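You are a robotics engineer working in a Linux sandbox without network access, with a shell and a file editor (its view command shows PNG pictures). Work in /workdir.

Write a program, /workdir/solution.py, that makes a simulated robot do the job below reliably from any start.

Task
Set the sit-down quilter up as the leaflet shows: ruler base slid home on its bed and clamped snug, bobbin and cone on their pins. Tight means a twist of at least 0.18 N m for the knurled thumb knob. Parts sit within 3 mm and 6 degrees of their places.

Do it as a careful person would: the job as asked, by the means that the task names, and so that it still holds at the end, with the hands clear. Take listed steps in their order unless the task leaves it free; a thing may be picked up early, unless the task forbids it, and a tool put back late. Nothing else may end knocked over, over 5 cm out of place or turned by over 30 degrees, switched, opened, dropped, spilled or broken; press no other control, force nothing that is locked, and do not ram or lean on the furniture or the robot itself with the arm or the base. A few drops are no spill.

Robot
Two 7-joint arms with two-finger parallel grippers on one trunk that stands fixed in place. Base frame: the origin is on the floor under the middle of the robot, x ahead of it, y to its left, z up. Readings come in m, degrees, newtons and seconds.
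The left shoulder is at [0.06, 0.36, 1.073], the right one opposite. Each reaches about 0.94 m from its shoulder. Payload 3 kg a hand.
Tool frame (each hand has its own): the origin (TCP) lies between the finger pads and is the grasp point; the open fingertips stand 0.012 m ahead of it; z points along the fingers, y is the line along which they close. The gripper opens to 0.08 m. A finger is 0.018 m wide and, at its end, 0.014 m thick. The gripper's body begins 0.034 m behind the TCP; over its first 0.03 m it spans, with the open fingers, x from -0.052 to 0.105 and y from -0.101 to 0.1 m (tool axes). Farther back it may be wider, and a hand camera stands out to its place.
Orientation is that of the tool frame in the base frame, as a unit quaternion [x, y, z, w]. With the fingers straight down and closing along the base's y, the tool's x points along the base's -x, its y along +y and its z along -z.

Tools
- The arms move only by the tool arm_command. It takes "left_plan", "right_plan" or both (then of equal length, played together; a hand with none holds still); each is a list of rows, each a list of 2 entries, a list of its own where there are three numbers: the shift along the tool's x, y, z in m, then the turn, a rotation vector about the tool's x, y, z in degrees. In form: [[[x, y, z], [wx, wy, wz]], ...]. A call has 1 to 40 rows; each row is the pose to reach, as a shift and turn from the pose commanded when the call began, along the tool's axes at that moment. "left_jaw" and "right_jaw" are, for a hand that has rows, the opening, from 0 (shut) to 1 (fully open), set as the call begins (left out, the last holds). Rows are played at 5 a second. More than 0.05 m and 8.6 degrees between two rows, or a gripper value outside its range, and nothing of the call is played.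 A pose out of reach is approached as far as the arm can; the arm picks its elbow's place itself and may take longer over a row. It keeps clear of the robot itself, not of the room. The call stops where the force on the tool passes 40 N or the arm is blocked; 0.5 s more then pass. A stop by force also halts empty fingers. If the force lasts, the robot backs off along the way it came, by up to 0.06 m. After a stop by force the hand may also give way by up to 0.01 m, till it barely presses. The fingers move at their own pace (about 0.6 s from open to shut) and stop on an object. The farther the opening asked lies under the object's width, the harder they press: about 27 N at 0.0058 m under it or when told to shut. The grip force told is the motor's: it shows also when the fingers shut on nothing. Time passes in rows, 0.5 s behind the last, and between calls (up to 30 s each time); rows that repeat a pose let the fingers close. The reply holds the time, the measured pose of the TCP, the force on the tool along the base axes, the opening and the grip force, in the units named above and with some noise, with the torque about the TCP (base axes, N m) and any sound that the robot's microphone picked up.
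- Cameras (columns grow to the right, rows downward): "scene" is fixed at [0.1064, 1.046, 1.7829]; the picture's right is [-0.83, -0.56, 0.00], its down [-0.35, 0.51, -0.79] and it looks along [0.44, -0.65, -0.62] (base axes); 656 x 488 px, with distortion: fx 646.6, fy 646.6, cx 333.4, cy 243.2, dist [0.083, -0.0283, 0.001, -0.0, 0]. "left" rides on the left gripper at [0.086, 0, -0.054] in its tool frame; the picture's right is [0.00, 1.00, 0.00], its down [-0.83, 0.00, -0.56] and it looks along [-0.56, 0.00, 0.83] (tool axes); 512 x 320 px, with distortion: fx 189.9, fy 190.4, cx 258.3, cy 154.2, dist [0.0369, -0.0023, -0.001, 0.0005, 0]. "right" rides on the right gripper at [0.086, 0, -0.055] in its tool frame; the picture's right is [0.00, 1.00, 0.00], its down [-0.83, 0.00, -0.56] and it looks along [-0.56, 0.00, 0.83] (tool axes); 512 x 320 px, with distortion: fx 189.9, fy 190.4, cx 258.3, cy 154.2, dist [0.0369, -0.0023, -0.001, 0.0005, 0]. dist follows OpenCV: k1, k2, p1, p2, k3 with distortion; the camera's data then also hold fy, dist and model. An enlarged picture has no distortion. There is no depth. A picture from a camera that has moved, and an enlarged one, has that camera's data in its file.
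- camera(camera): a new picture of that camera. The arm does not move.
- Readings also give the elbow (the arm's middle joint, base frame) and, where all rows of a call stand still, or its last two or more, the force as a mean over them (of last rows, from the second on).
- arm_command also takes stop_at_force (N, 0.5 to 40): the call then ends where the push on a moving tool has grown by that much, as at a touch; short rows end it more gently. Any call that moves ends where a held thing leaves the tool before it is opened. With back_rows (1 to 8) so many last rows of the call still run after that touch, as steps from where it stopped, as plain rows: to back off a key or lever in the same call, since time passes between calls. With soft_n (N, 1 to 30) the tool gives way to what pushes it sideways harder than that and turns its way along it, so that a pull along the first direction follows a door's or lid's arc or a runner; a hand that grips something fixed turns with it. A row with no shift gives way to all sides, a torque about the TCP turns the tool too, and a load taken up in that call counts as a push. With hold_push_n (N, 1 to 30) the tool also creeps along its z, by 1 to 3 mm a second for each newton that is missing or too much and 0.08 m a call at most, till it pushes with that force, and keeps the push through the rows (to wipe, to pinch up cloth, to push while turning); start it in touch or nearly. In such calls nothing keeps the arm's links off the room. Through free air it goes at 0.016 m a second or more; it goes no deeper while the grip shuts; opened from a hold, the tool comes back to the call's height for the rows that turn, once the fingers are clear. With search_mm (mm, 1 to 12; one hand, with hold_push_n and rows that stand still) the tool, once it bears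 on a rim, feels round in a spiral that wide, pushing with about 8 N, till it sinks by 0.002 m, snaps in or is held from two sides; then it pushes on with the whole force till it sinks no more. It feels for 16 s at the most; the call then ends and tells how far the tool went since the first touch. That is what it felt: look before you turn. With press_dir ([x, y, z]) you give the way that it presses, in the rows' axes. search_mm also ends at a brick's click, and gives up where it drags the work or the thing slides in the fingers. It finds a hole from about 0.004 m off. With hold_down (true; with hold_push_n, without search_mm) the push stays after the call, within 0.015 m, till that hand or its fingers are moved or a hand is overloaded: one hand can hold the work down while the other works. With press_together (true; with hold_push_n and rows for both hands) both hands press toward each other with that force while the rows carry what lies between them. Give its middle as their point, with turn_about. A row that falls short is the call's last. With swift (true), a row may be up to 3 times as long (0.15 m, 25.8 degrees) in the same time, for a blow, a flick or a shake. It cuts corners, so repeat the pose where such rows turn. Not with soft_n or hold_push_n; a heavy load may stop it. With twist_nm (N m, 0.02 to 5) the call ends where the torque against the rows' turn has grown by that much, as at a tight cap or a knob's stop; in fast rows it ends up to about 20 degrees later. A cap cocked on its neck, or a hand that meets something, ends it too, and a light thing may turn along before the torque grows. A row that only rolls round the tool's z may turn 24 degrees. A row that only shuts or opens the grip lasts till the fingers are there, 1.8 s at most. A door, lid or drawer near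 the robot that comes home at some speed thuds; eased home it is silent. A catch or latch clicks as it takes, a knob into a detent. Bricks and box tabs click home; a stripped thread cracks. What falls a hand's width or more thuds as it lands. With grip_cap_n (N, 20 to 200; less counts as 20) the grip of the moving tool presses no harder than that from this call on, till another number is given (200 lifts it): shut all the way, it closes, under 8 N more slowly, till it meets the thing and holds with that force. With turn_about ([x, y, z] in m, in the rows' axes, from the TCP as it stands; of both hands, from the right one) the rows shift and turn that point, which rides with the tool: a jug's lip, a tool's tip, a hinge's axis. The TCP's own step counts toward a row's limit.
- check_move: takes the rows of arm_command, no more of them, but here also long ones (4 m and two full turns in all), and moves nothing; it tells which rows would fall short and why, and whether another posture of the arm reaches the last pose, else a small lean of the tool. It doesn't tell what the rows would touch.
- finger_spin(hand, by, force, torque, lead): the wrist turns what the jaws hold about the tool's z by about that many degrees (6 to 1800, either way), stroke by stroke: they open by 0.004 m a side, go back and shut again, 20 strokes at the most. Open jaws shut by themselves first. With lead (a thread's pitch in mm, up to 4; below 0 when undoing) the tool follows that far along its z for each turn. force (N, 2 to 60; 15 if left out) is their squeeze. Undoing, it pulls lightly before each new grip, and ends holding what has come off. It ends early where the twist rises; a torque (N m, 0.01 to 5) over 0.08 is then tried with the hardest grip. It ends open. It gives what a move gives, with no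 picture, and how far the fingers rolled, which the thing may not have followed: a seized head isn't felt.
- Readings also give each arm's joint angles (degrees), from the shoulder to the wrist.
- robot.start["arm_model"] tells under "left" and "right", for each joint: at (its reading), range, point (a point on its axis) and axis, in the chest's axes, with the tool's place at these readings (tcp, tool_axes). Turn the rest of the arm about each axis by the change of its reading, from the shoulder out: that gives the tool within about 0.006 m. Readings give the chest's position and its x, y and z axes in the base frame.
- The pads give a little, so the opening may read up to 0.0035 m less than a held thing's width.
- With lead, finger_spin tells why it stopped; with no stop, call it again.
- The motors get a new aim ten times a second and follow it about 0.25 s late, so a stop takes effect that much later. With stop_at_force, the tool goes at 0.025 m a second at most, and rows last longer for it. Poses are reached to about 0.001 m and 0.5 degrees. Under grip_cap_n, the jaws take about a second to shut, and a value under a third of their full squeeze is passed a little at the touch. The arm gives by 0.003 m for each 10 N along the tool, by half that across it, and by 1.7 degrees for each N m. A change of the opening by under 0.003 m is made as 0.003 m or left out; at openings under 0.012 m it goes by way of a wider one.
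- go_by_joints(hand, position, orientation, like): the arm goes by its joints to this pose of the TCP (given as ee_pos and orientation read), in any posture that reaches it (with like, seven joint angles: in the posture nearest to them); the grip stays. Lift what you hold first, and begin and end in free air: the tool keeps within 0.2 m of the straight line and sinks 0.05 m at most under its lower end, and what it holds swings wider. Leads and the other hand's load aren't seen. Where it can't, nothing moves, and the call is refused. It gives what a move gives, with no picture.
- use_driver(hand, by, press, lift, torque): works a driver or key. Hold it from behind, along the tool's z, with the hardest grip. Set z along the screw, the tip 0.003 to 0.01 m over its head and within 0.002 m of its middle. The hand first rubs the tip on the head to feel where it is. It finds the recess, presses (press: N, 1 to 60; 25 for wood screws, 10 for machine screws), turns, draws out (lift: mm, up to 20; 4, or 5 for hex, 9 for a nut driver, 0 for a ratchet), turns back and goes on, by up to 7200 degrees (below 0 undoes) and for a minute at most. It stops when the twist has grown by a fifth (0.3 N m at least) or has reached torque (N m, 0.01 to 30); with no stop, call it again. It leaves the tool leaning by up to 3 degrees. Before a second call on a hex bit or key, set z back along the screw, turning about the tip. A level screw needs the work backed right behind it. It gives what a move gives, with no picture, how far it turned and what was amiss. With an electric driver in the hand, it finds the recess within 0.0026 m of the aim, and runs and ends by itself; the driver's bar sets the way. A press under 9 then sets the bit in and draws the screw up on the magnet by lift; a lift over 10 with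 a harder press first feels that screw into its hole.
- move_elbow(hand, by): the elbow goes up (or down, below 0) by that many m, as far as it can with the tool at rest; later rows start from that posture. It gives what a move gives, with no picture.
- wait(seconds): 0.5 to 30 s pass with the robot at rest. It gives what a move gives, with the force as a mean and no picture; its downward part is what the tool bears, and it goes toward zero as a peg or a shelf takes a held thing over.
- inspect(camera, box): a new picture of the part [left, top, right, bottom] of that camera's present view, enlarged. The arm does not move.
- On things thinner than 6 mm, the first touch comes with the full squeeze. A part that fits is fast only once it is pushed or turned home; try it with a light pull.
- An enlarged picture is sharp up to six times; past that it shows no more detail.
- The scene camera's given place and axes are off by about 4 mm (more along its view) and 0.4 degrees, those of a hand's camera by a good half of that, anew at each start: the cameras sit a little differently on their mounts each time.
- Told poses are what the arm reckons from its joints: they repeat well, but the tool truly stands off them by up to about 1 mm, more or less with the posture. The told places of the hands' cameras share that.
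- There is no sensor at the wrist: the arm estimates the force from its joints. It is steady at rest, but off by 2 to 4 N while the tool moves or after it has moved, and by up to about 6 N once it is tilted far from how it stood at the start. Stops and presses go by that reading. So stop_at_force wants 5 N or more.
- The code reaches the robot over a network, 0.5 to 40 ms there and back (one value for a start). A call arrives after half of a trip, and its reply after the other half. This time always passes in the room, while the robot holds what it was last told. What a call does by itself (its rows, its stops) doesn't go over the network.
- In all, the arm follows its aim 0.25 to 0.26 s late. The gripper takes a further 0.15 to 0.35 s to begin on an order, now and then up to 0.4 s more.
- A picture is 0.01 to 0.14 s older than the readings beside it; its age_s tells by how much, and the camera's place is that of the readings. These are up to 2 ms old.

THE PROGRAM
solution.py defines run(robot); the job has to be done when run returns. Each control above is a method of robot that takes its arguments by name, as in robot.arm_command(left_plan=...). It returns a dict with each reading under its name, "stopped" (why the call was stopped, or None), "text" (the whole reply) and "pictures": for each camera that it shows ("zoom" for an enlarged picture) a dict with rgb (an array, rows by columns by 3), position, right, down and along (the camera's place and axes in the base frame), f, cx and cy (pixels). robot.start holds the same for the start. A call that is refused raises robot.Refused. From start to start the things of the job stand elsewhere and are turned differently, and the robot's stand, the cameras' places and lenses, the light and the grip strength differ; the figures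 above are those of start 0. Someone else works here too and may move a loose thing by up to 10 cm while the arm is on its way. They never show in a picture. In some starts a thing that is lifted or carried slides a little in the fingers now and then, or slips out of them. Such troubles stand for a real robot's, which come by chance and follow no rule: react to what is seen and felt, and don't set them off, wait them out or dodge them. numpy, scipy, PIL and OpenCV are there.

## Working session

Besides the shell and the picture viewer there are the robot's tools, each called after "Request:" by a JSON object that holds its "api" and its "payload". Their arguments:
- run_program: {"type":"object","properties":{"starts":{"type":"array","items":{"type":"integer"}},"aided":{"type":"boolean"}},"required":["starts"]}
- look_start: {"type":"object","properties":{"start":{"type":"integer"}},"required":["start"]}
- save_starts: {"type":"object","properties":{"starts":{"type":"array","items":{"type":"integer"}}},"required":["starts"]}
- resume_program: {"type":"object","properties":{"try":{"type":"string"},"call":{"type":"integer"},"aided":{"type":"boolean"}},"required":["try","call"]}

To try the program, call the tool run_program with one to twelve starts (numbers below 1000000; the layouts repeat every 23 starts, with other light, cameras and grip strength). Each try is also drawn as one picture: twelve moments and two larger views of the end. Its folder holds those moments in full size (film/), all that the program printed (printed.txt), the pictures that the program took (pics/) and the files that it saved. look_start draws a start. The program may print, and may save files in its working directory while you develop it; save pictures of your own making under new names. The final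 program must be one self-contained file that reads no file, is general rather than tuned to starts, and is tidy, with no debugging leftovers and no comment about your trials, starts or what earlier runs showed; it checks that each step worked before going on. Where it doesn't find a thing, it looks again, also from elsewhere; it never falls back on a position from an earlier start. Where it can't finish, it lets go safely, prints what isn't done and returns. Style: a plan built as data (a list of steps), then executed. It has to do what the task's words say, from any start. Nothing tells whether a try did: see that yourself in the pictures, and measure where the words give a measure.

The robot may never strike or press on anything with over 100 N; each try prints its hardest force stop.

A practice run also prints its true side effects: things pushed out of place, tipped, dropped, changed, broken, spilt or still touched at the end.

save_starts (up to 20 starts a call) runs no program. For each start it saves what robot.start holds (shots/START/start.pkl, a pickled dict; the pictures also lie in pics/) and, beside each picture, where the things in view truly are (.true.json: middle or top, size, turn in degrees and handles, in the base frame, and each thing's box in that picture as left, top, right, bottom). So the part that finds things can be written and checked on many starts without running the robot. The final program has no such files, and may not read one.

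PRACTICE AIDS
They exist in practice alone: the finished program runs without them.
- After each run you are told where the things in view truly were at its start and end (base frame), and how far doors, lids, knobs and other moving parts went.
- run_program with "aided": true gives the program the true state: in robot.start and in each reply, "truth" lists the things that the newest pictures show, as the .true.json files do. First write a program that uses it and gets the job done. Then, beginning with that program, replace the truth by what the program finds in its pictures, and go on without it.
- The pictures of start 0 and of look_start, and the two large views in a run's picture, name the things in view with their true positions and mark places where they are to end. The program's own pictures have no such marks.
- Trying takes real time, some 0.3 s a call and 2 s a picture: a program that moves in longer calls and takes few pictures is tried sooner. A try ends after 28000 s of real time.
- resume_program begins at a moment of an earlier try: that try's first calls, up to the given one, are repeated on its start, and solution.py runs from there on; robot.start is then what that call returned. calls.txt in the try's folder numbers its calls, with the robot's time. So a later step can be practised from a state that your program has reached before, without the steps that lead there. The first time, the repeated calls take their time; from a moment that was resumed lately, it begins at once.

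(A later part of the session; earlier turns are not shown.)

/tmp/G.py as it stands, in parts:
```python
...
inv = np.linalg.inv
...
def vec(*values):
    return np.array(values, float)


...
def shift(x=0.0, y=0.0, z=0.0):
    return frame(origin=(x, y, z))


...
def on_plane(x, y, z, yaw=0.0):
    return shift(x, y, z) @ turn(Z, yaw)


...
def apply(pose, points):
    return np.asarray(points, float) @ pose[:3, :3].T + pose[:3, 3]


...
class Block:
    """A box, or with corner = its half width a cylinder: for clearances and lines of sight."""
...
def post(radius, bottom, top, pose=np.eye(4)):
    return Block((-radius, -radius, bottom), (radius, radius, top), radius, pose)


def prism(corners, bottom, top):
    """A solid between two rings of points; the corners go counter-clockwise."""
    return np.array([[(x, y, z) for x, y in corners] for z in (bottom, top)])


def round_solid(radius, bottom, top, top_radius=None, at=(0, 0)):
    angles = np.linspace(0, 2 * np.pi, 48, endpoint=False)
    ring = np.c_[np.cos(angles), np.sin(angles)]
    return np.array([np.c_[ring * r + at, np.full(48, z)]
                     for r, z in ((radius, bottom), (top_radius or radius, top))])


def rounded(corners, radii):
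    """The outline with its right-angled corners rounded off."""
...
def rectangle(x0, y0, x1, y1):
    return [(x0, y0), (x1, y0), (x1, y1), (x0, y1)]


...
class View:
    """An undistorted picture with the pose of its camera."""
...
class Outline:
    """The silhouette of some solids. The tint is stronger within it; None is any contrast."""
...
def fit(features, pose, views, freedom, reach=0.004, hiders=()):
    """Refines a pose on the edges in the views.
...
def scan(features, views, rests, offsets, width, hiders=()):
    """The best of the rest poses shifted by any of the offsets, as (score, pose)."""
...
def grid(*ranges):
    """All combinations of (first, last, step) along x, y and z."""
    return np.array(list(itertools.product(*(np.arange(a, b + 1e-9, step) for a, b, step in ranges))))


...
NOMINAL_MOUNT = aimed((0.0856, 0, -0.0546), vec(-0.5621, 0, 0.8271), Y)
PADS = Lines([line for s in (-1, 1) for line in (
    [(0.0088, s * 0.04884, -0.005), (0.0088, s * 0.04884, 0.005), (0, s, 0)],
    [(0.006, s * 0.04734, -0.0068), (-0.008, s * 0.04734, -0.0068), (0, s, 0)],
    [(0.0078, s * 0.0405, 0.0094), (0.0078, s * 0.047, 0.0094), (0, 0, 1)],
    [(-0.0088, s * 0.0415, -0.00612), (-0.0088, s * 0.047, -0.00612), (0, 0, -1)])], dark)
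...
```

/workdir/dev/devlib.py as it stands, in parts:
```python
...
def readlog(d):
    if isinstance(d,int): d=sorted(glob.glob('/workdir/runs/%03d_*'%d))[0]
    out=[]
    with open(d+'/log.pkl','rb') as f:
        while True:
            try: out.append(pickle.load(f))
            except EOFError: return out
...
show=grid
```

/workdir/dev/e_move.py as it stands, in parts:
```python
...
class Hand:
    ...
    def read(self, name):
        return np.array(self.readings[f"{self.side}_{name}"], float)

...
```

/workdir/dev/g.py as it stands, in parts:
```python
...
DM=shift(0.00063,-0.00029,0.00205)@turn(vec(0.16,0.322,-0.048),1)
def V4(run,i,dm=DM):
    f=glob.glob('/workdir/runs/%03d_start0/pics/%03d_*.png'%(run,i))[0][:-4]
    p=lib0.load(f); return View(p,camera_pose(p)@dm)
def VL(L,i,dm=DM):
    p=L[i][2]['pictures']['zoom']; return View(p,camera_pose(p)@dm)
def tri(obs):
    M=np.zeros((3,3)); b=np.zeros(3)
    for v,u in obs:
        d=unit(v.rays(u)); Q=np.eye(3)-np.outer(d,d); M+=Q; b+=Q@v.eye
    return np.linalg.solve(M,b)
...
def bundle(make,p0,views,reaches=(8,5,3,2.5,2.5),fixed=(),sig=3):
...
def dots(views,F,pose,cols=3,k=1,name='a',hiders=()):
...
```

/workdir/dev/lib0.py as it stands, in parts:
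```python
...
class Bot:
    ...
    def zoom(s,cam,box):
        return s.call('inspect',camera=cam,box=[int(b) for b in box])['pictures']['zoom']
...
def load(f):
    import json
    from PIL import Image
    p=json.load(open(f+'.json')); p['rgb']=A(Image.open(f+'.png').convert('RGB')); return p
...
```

View /workdir/pics/b.png

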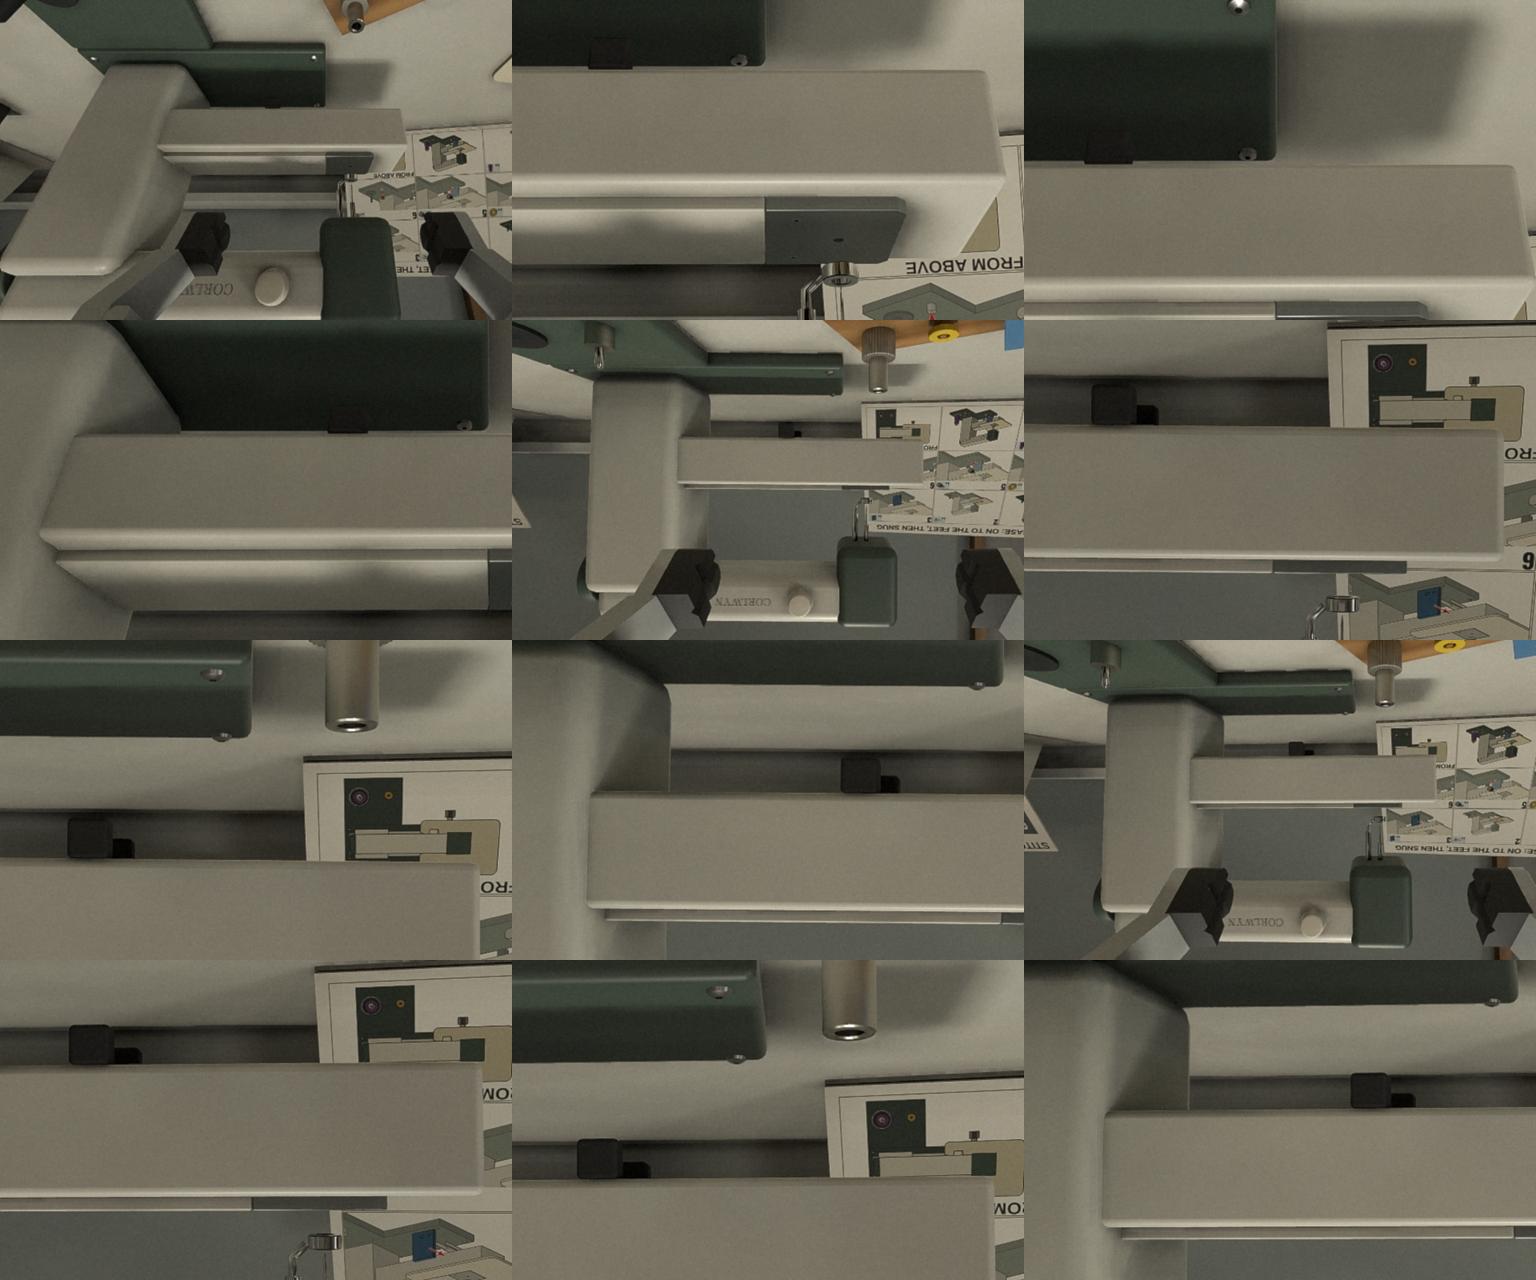

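```bash
cd /workdir/dev; cat > t10.py <<'E'
from g import *
L=D.readlog(8)
def mount_of(L,i):
    vs=[View(L[i+j][2]['pictures']['zoom'],NOMINAL_MOUNT) for j in(0,1)]
    _,P=scan([PADS],vs,[np.eye(4)],grid(*[(-.006,.006,.0006)]*3),0.0005)
    P,sh=fit([PADS],P,vs,vec(.003,.003,.003,.001,.001,.001),0.0008)
    return inv(NOMINAL_MOUNT)@inv(P)@NOMINAL_MOUNT
DR=mount_of(L,3)
left=[VL(L,i) for i in (42,47,49,51,55)]+[V4(4,i) for i in (31,33,37,38)]
right=[VL(L,i,DR) for i in (58,60,62,64,70)]
def box(x0,y0,x1,y1,z0,z1,r=0): return prism(rounded(rectangle(x0,y0,x1,y1),r),z0,z1)
def make(p):
    q={k:v/1000 for k,v in p.items()}
    h,c=q['nh'],q['nc']
    bed=Block((-0.038,-0.28,0.09),(0.038,0,0.1415)); col=Block((-0.046,-0.375,0),(0.046,-0.272,0.275)); head=Block((-0.036,-0.39,0.21),(0.036,-0.025,0.32))
    needle=Outline([prism([(-h,q['n0']),(h,q['n0']),(h,q['n1']-c),(h-c,q['n1']),(-h+c,q['n1']),(-h,q['n1']-c)],q['bt'],q['nt'])],dark,[head,post(0.008,0.155,0.22,shift(0,-0.06))])
    bedo=Outline([box(-q['bh'],-0.27,q['bh'],0,q['bb'],q['bt'])],None,[head,col],keep=lambda P:P[:,1]>-0.25)
    foot=Outline([box(-q['fh'],q['f0'],q['fh'],q['f1'],0,q['ft'],0.004),box(q['px'],q['p0'],-q['fh'],q['p1'],0,q['pt'],0.004)],dark,[bed,col,head])
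    cp=Outline([round_solid(q['dr'],q['pt'],q['dt'],at=(q['cx'],q['cy'])),round_solid(q['cr'],q['dt'],q['ct']-0.004,at=(q['cx'],q['cy']))],None)
    bp=Outline([round_solid(q['br'],q['pt'],q['bs'],at=(q['bx'],q['by']))],None)
    return [needle,bedo,foot,cp,bp],on_plane(q['x'],q['y'],q['z'],p['yaw'])
p=dict(x=830.5,y=207,z=740,yaw=-0.4,nh=28,nc=4,n0=-90,n1=-35,nt=147,bt=142,bh=38,bb=90,fh=56,f0=-405,f1=-94,ft=20,px=-203,p0=-405,p1=-237,pt=18,dr=29,dt=22,cx=-150,cy=-360,cr=6,ct=92,br=9,bs=32,bx=-150,by=-272)
if __name__=='__main__':
    print(DR[:3,3]*1000)
    dots(left+right,*make(p))
    M=make(p)[1]
    a,b,c=right[2:5]
    for n,o in dict(ctip=[(a,(255,182)),(b,(203,250)),(c,(427,243))],btip=[(a,(325,226)),(b,(267,110))],cbase=[(a,(255,113)),(b,(211,182)),(c,(414,133))],bped=[(a,(321,208)),(b,(267,97))]).items(): print(n,apply(inv(M),tri(o))*1000)
E
python3 t10.py
```

```text
[ 2.1286  0.3362 -0.1808]
ctip [-147.5903 -351.8851   79.1578]
btip [-153.8496 -266.8162   47.7195]
cbase [-148.4152 -353.2862   21.1163]
bped [-153.2378 -267.8718   31.8601]
```

View /workdir/pics/a.png

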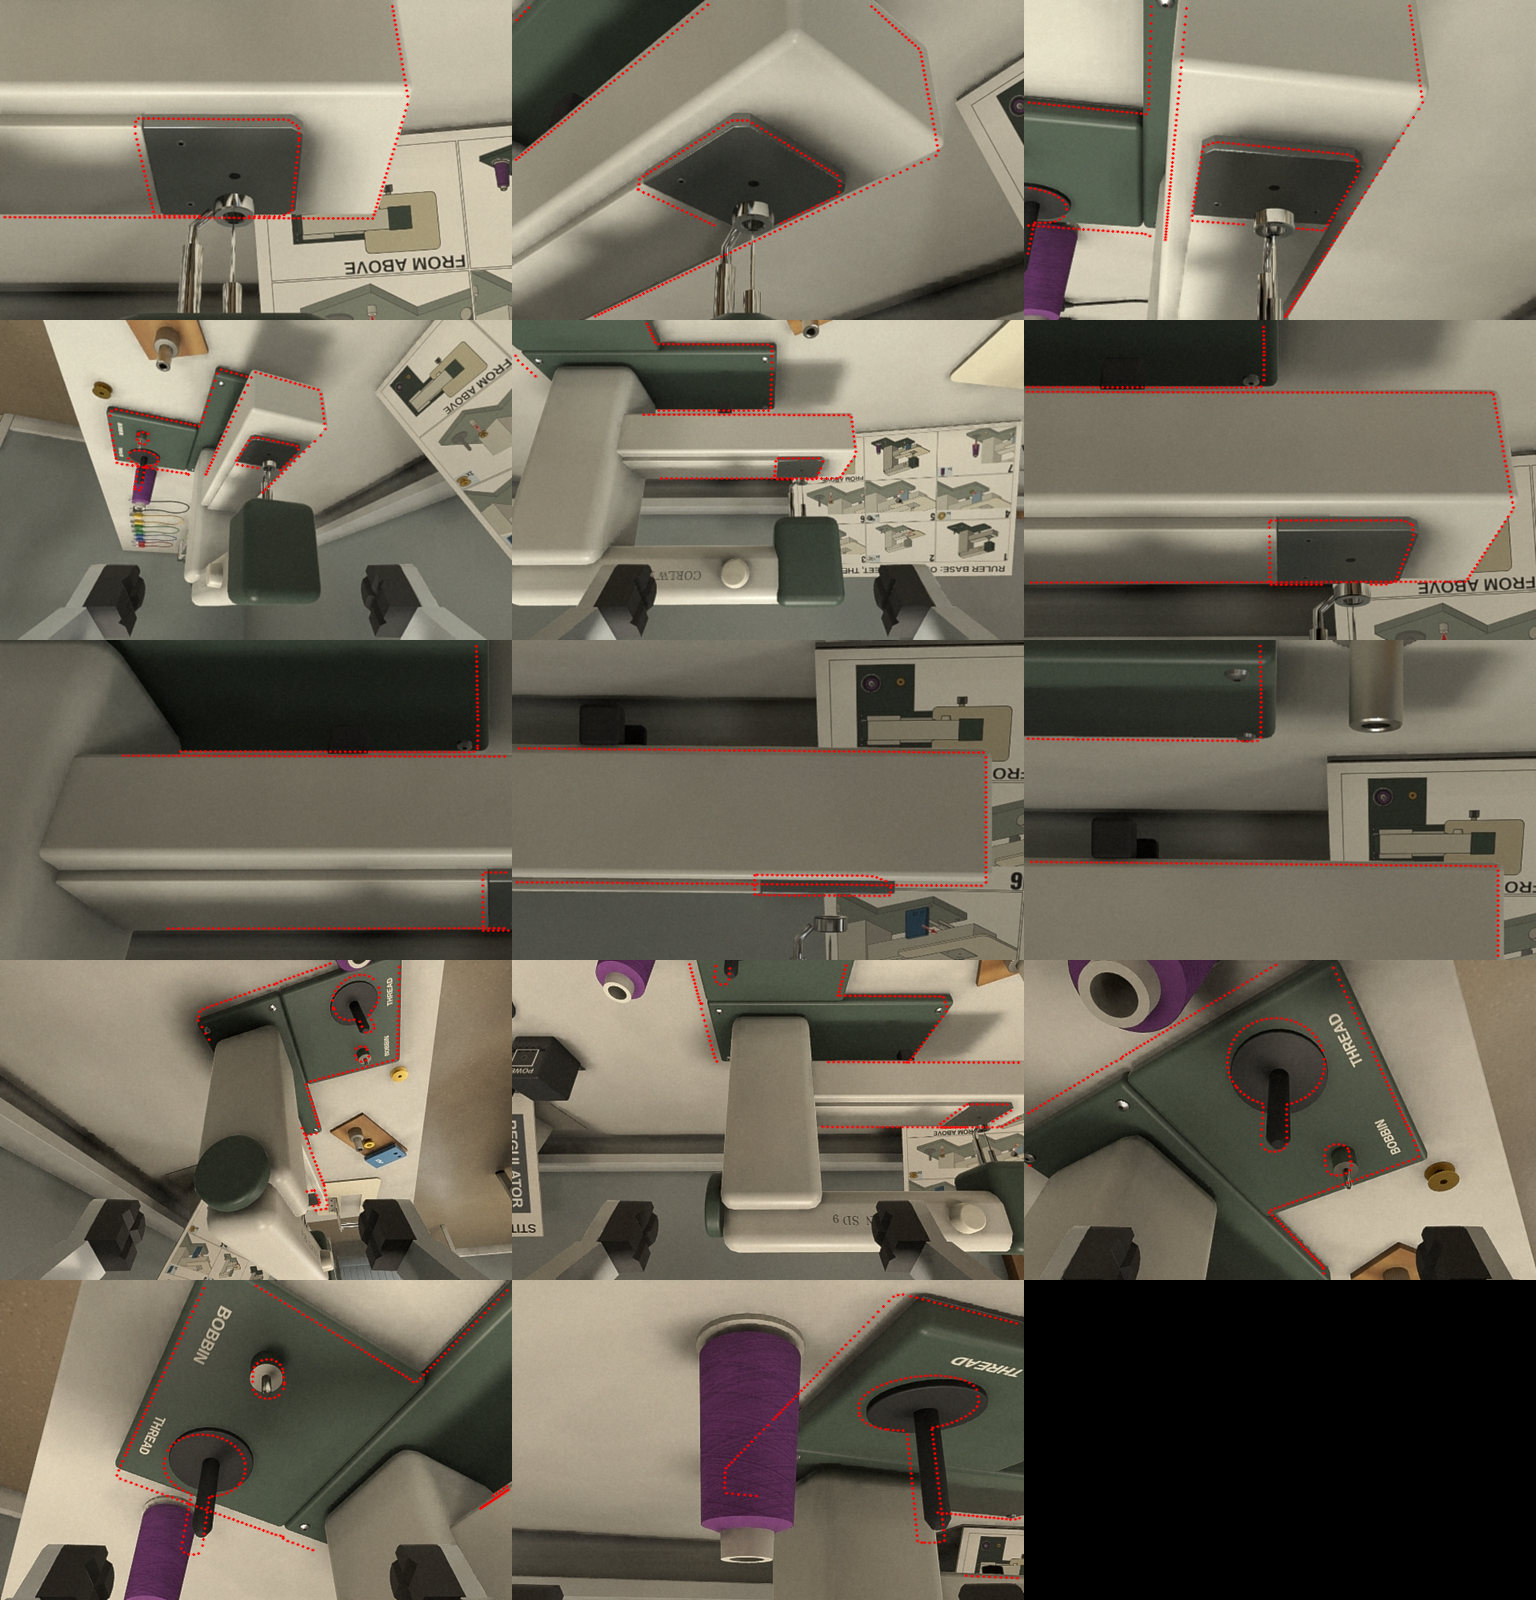

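```bash
cd /workdir/dev; python3 - <<'E'
s=open('t10.py').read()
s=s[:s.index("    print(DR")]+'''    p.update(y=209,f0=-395,f1=-91,p0=-395,px=-207,cx=-149,cy=-355,ct=80,bx=-153.5,by=-270,p1=-238,n0=-89.5,n1=-35,dr=30,cr=5.5)
    p=bundle(make,p,left+right,(8,6,4,3,2.5),fixed=['z'])
    dots(left+right,*make(p))
'''
s=s.replace("right=[VL(L,i,DR)","right=[VL(L,i,DR)").replace("keep=lambda P:P[:,1]>-0.25","keep=lambda P:(P[:,1]>-0.25)&((P[:,0]<0.03)|(P[:,1]>-0.03))")
s=s.replace("dark,[bed,col,head])","dark,[bed,col,head,post(0.026,0,0.1,shift(-0.146,-0.448))])")
open('t10.py','w').write(s)
E
python3 t10.py
```

```text
share 0.79 x=830.50±0.14 y=208.57±0.12 yaw=-0.19±0.07 nh=28.61±0.18 nc=4.20±0.51 n0=-88.63±0.26 n1=-34.56±0.23 nt=145.73±0.16 bt=140.16±0.09 bh=40.10±0.14 bb=88.40±0.08 fh=59.30±0.32 f0=-396.86±0.38 f1=-89.59±0.24 ft=16.28±0.33 px=-208.83±0.40 p0=-395.57±0.37 p1=-232.29±0.29 pt=17.69±0.24 dr=29.70±0.22 dt=21.36±0.35 cx=-148.97±0.43 cy=-354.01±0.30 cr=6.01±0.17 ct=81.13±0.64 br=9.01±0.36 bs=33.30±1.13 bx=-154.41±0.48 by=-268.79±0.57
```

View /workdir/pics/a.png

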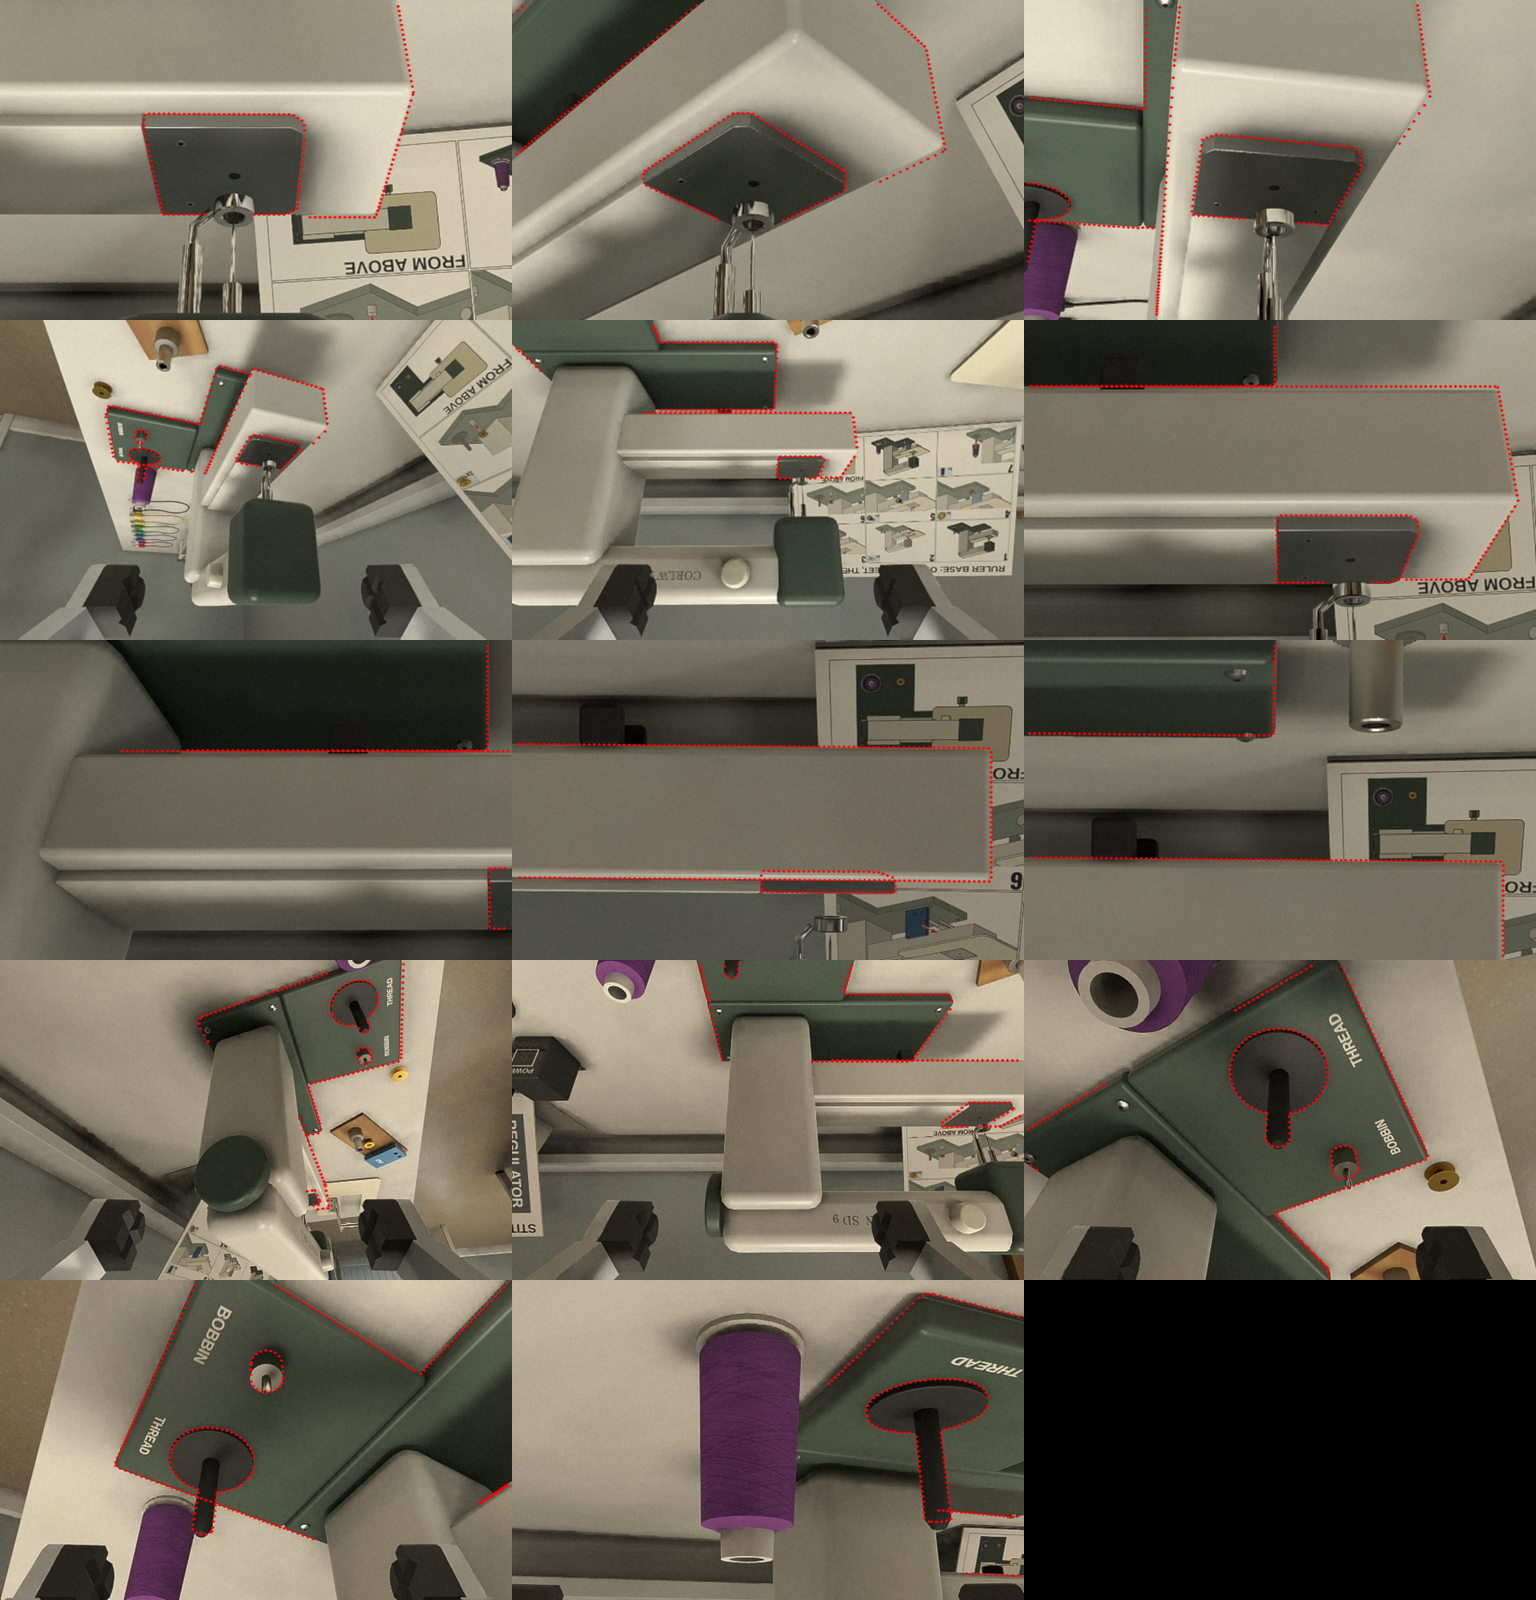

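```bash
cd /workdir/dev; cat e5.py
python3 - <<'E'
from g import *
ims=[]
for s in (3,11):
    L=D.readlog(f'../runs/007_start{s}')
    ims+=[L[i][2]['pictures']['zoom']['rgb'] for i in range(9,15)]
D.show(ims,3)
for s in range(12):
    T=json.load(open(glob.glob(f'../shots/{s}/pics/*scene.true.json')[0]))['things']
    print(s,' '.join(f"{t['name'].split()[-1]}({t['centre'][0]:.3f},{t['centre'][1]:.3f}"+(f",{t['yaw']:.0f})" if t['name'].split()[-1] in('base','jaw') else ')') for t in T))
E
```

```text
def run(robot):
    b=Bot(robot)
    for h in ('left','right'):
        b.zoom(h,[110,198,220,267]); b.zoom(h,[296,198,406,267])
    for h,y in (('left',0.28),('right',-0.22)):
        G=T(axes([0,0,-1],[-1,0,0]),[0.62,y,1.14]); b.move(h,G); b.move(h,G)
    for h in ('left','right'):
        b.zoom(h,[0,0,511,319]); b.zoom(h,[30,20,286,180]); b.zoom(h,[230,20,486,180])
0 base(0.759,0.491,82) jaw(0.649,0.255,-62) washer(0.680,0.195) bobbin(0.618,0.018) cone(0.682,-0.239) knob(0.704,0.149)
1 base(0.756,0.345,94) jaw(0.662,0.142,-112) washer(0.636,0.080) bobbin(0.552,-0.088) cone(0.646,-0.347) knob(0.616,0.032) board(0.641,0.091)
2 base(0.698,0.376,108) jaw(0.616,0.066,-92) washer(0.613,-0.001) bobbin(0.722,0.202) cone(0.809,-0.448) knob(0.611,-0.052)
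3 base(0.764,0.395,86) jaw(0.606,0.160,-72) washer(0.626,0.096) bobbin(0.854,0.052) cone(0.616,-0.080) knob(0.642,0.046)
4 base(0.697,0.375,75) jaw(0.685,0.118,-96) washer(0.678,0.051) bobbin(0.734,0.205) cone(0.584,-0.389) knob(0.673,-0.001)
5 base(0.701,0.585,121) jaw(0.624,0.322,-108) washer(0.604,0.258) bobbin(0.592,0.121) cone(0.837,-0.152) knob(0.588,0.208)
6 base(0.746,0.361,68) jaw(0.654,0.119,-91) washer(0.653,0.052) bobbin(0.704,-0.074) cone(0.792,-0.384) knob(0.652,0.000)
7 base(0.719,0.347,87) jaw(0.580,0.118,-90) washer(0.580,0.051) bobbin(0.701,0.048) cone(0.594,-0.092) knob(0.580,-0.001)
8 base(0.840,0.322,98) jaw(0.736,0.057,-113) washer(0.710,-0.005) bobbin(0.787,-0.150) cone(0.787,-0.460) knob(0.689,-0.053)
9 base(0.671,0.244,89) jaw(0.592,0.061,-90) washer(0.592,-0.006) bobbin(0.683,-0.105) cone(0.618,-0.141) knob(0.592,-0.058)
10 base(0.675,0.417,116) jaw(0.668,0.215,-88) washer(0.670,0.148) bobbin(0.859,-0.220) cone(0.688,-0.040) knob(0.672,0.096)
11 base(0.767,0.369,110) jaw(0.662,0.089,-88) washer(0.665,0.022) bobbin(0.879,0.148) cone(0.740,-0.370) knob(0.667,-0.030)
```

View /workdir/pics/a.png

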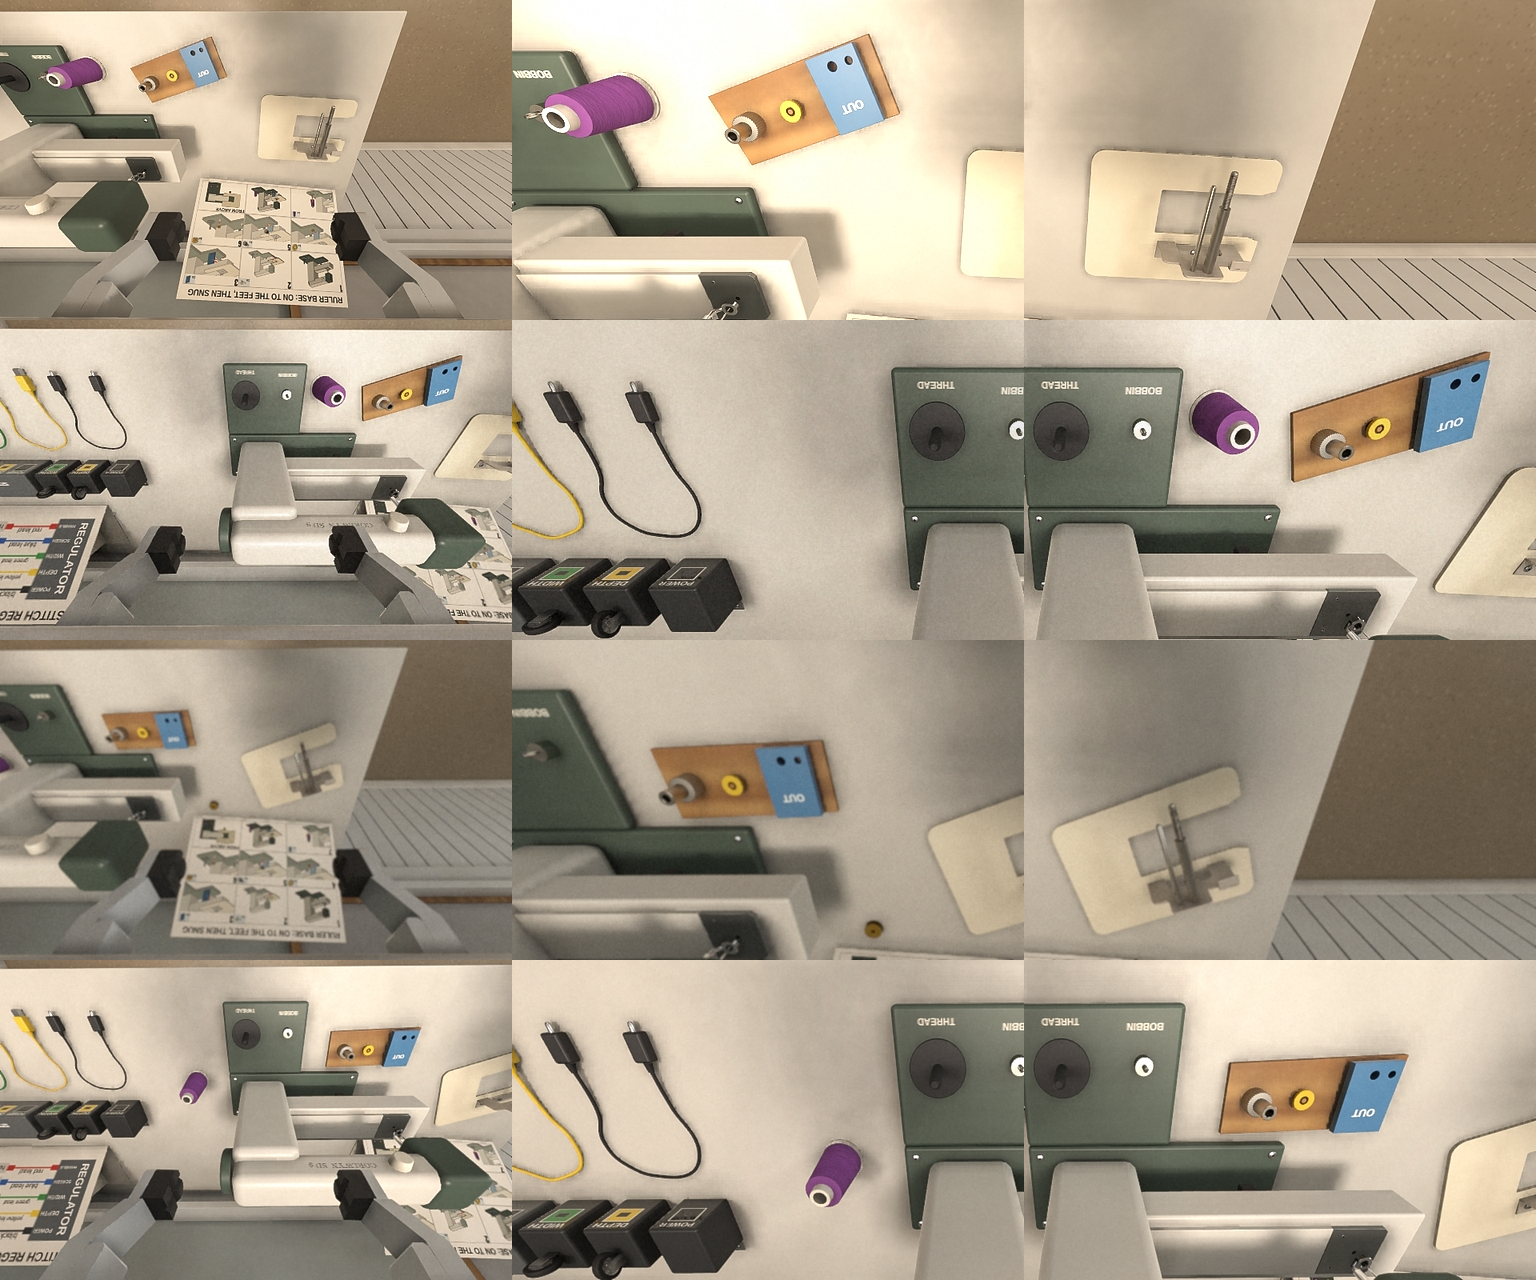

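```bash
cd /workdir/dev; cat > t11.py <<'E'
from t10 import *
L9=D.readlog(9)
vk=[VL(L9,44)]+[V4(4,i) for i in (20,21,22,23,25,26,27,28,38)]
def mk(p):
    q={k:v/1000 for k,v in p.items()}
    return [Outline([round_solid(q['r1'],0,q['h1']),round_solid(q['r2'],q['h1'],q['h2'])],None)],shift(q['x'],q['y'],0.748)
pk=bundle(mk,dict(x=704.5,y=149,r1=14,h1=23,r2=7,h2=49),vk,(8,5,3,2.5))
def mw(p):
    q={k:v/1000 for k,v in p.items()}
    return [Outline([round_solid(q['r1'],q['h0'],q['h1'])],yellow)],shift(q['x'],q['y'],0.748)
vw=[VL(L9,i) for i in (24,27,30,33,36,39)]+[VL(L,i) for i in (7,9,22,26,28,36,40)]
pw=bundle(mw,dict(x=681,y=195,r1=11,h0=8,h1=13),vw,(8,5,3,2.5))
fs=sorted(glob.glob('../runs/005_start0/pics/*zoom.png'))
v5=[V4(5,int(os.path.basename(f)[:3]),DR) for f in fs]
def mc(p):
    q={k:v/1000 for k,v in p.items()}
    return [Outline([round_solid(q['r1'],q['h0'],q['h1'],q['r2'])],purple),Outline([round_solid(q['r3'],q['h1'],0.1)],None,keep=lambda P:P[:,2]>0.094)],shift(q['x'],q['y'],0.74)
pc=bundle(mc,dict(x=682,y=-239,r1=22.5,r2=17.5,h0=8,h1=88,r3=10),right+v5,(8,5,3,2.5))
dots(vk[:4]+vk[5:7],*mk(pk),name='a')
dots(v5+right[4:],*mc(pc),name='b')
E
python3 t11.py
```

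```text
share 0.85 x=705.53±0.10 y=148.69±0.06 r1=13.99±0.05 h1=19.90±0.22 r2=7.86±0.05 h2=47.61±0.13
share 0.97 x=680.94±0.09 y=195.16±0.08 r1=10.86±0.08 h0=8.08±0.18 h1=12.79±0.17
share 0.84 x=682.50±0.07 y=-239.13±0.09 r1=23.46±0.09 r2=19.05±0.12 h0=8.80±0.20 h1=86.79±0.27 r3=10.78±0.15
```

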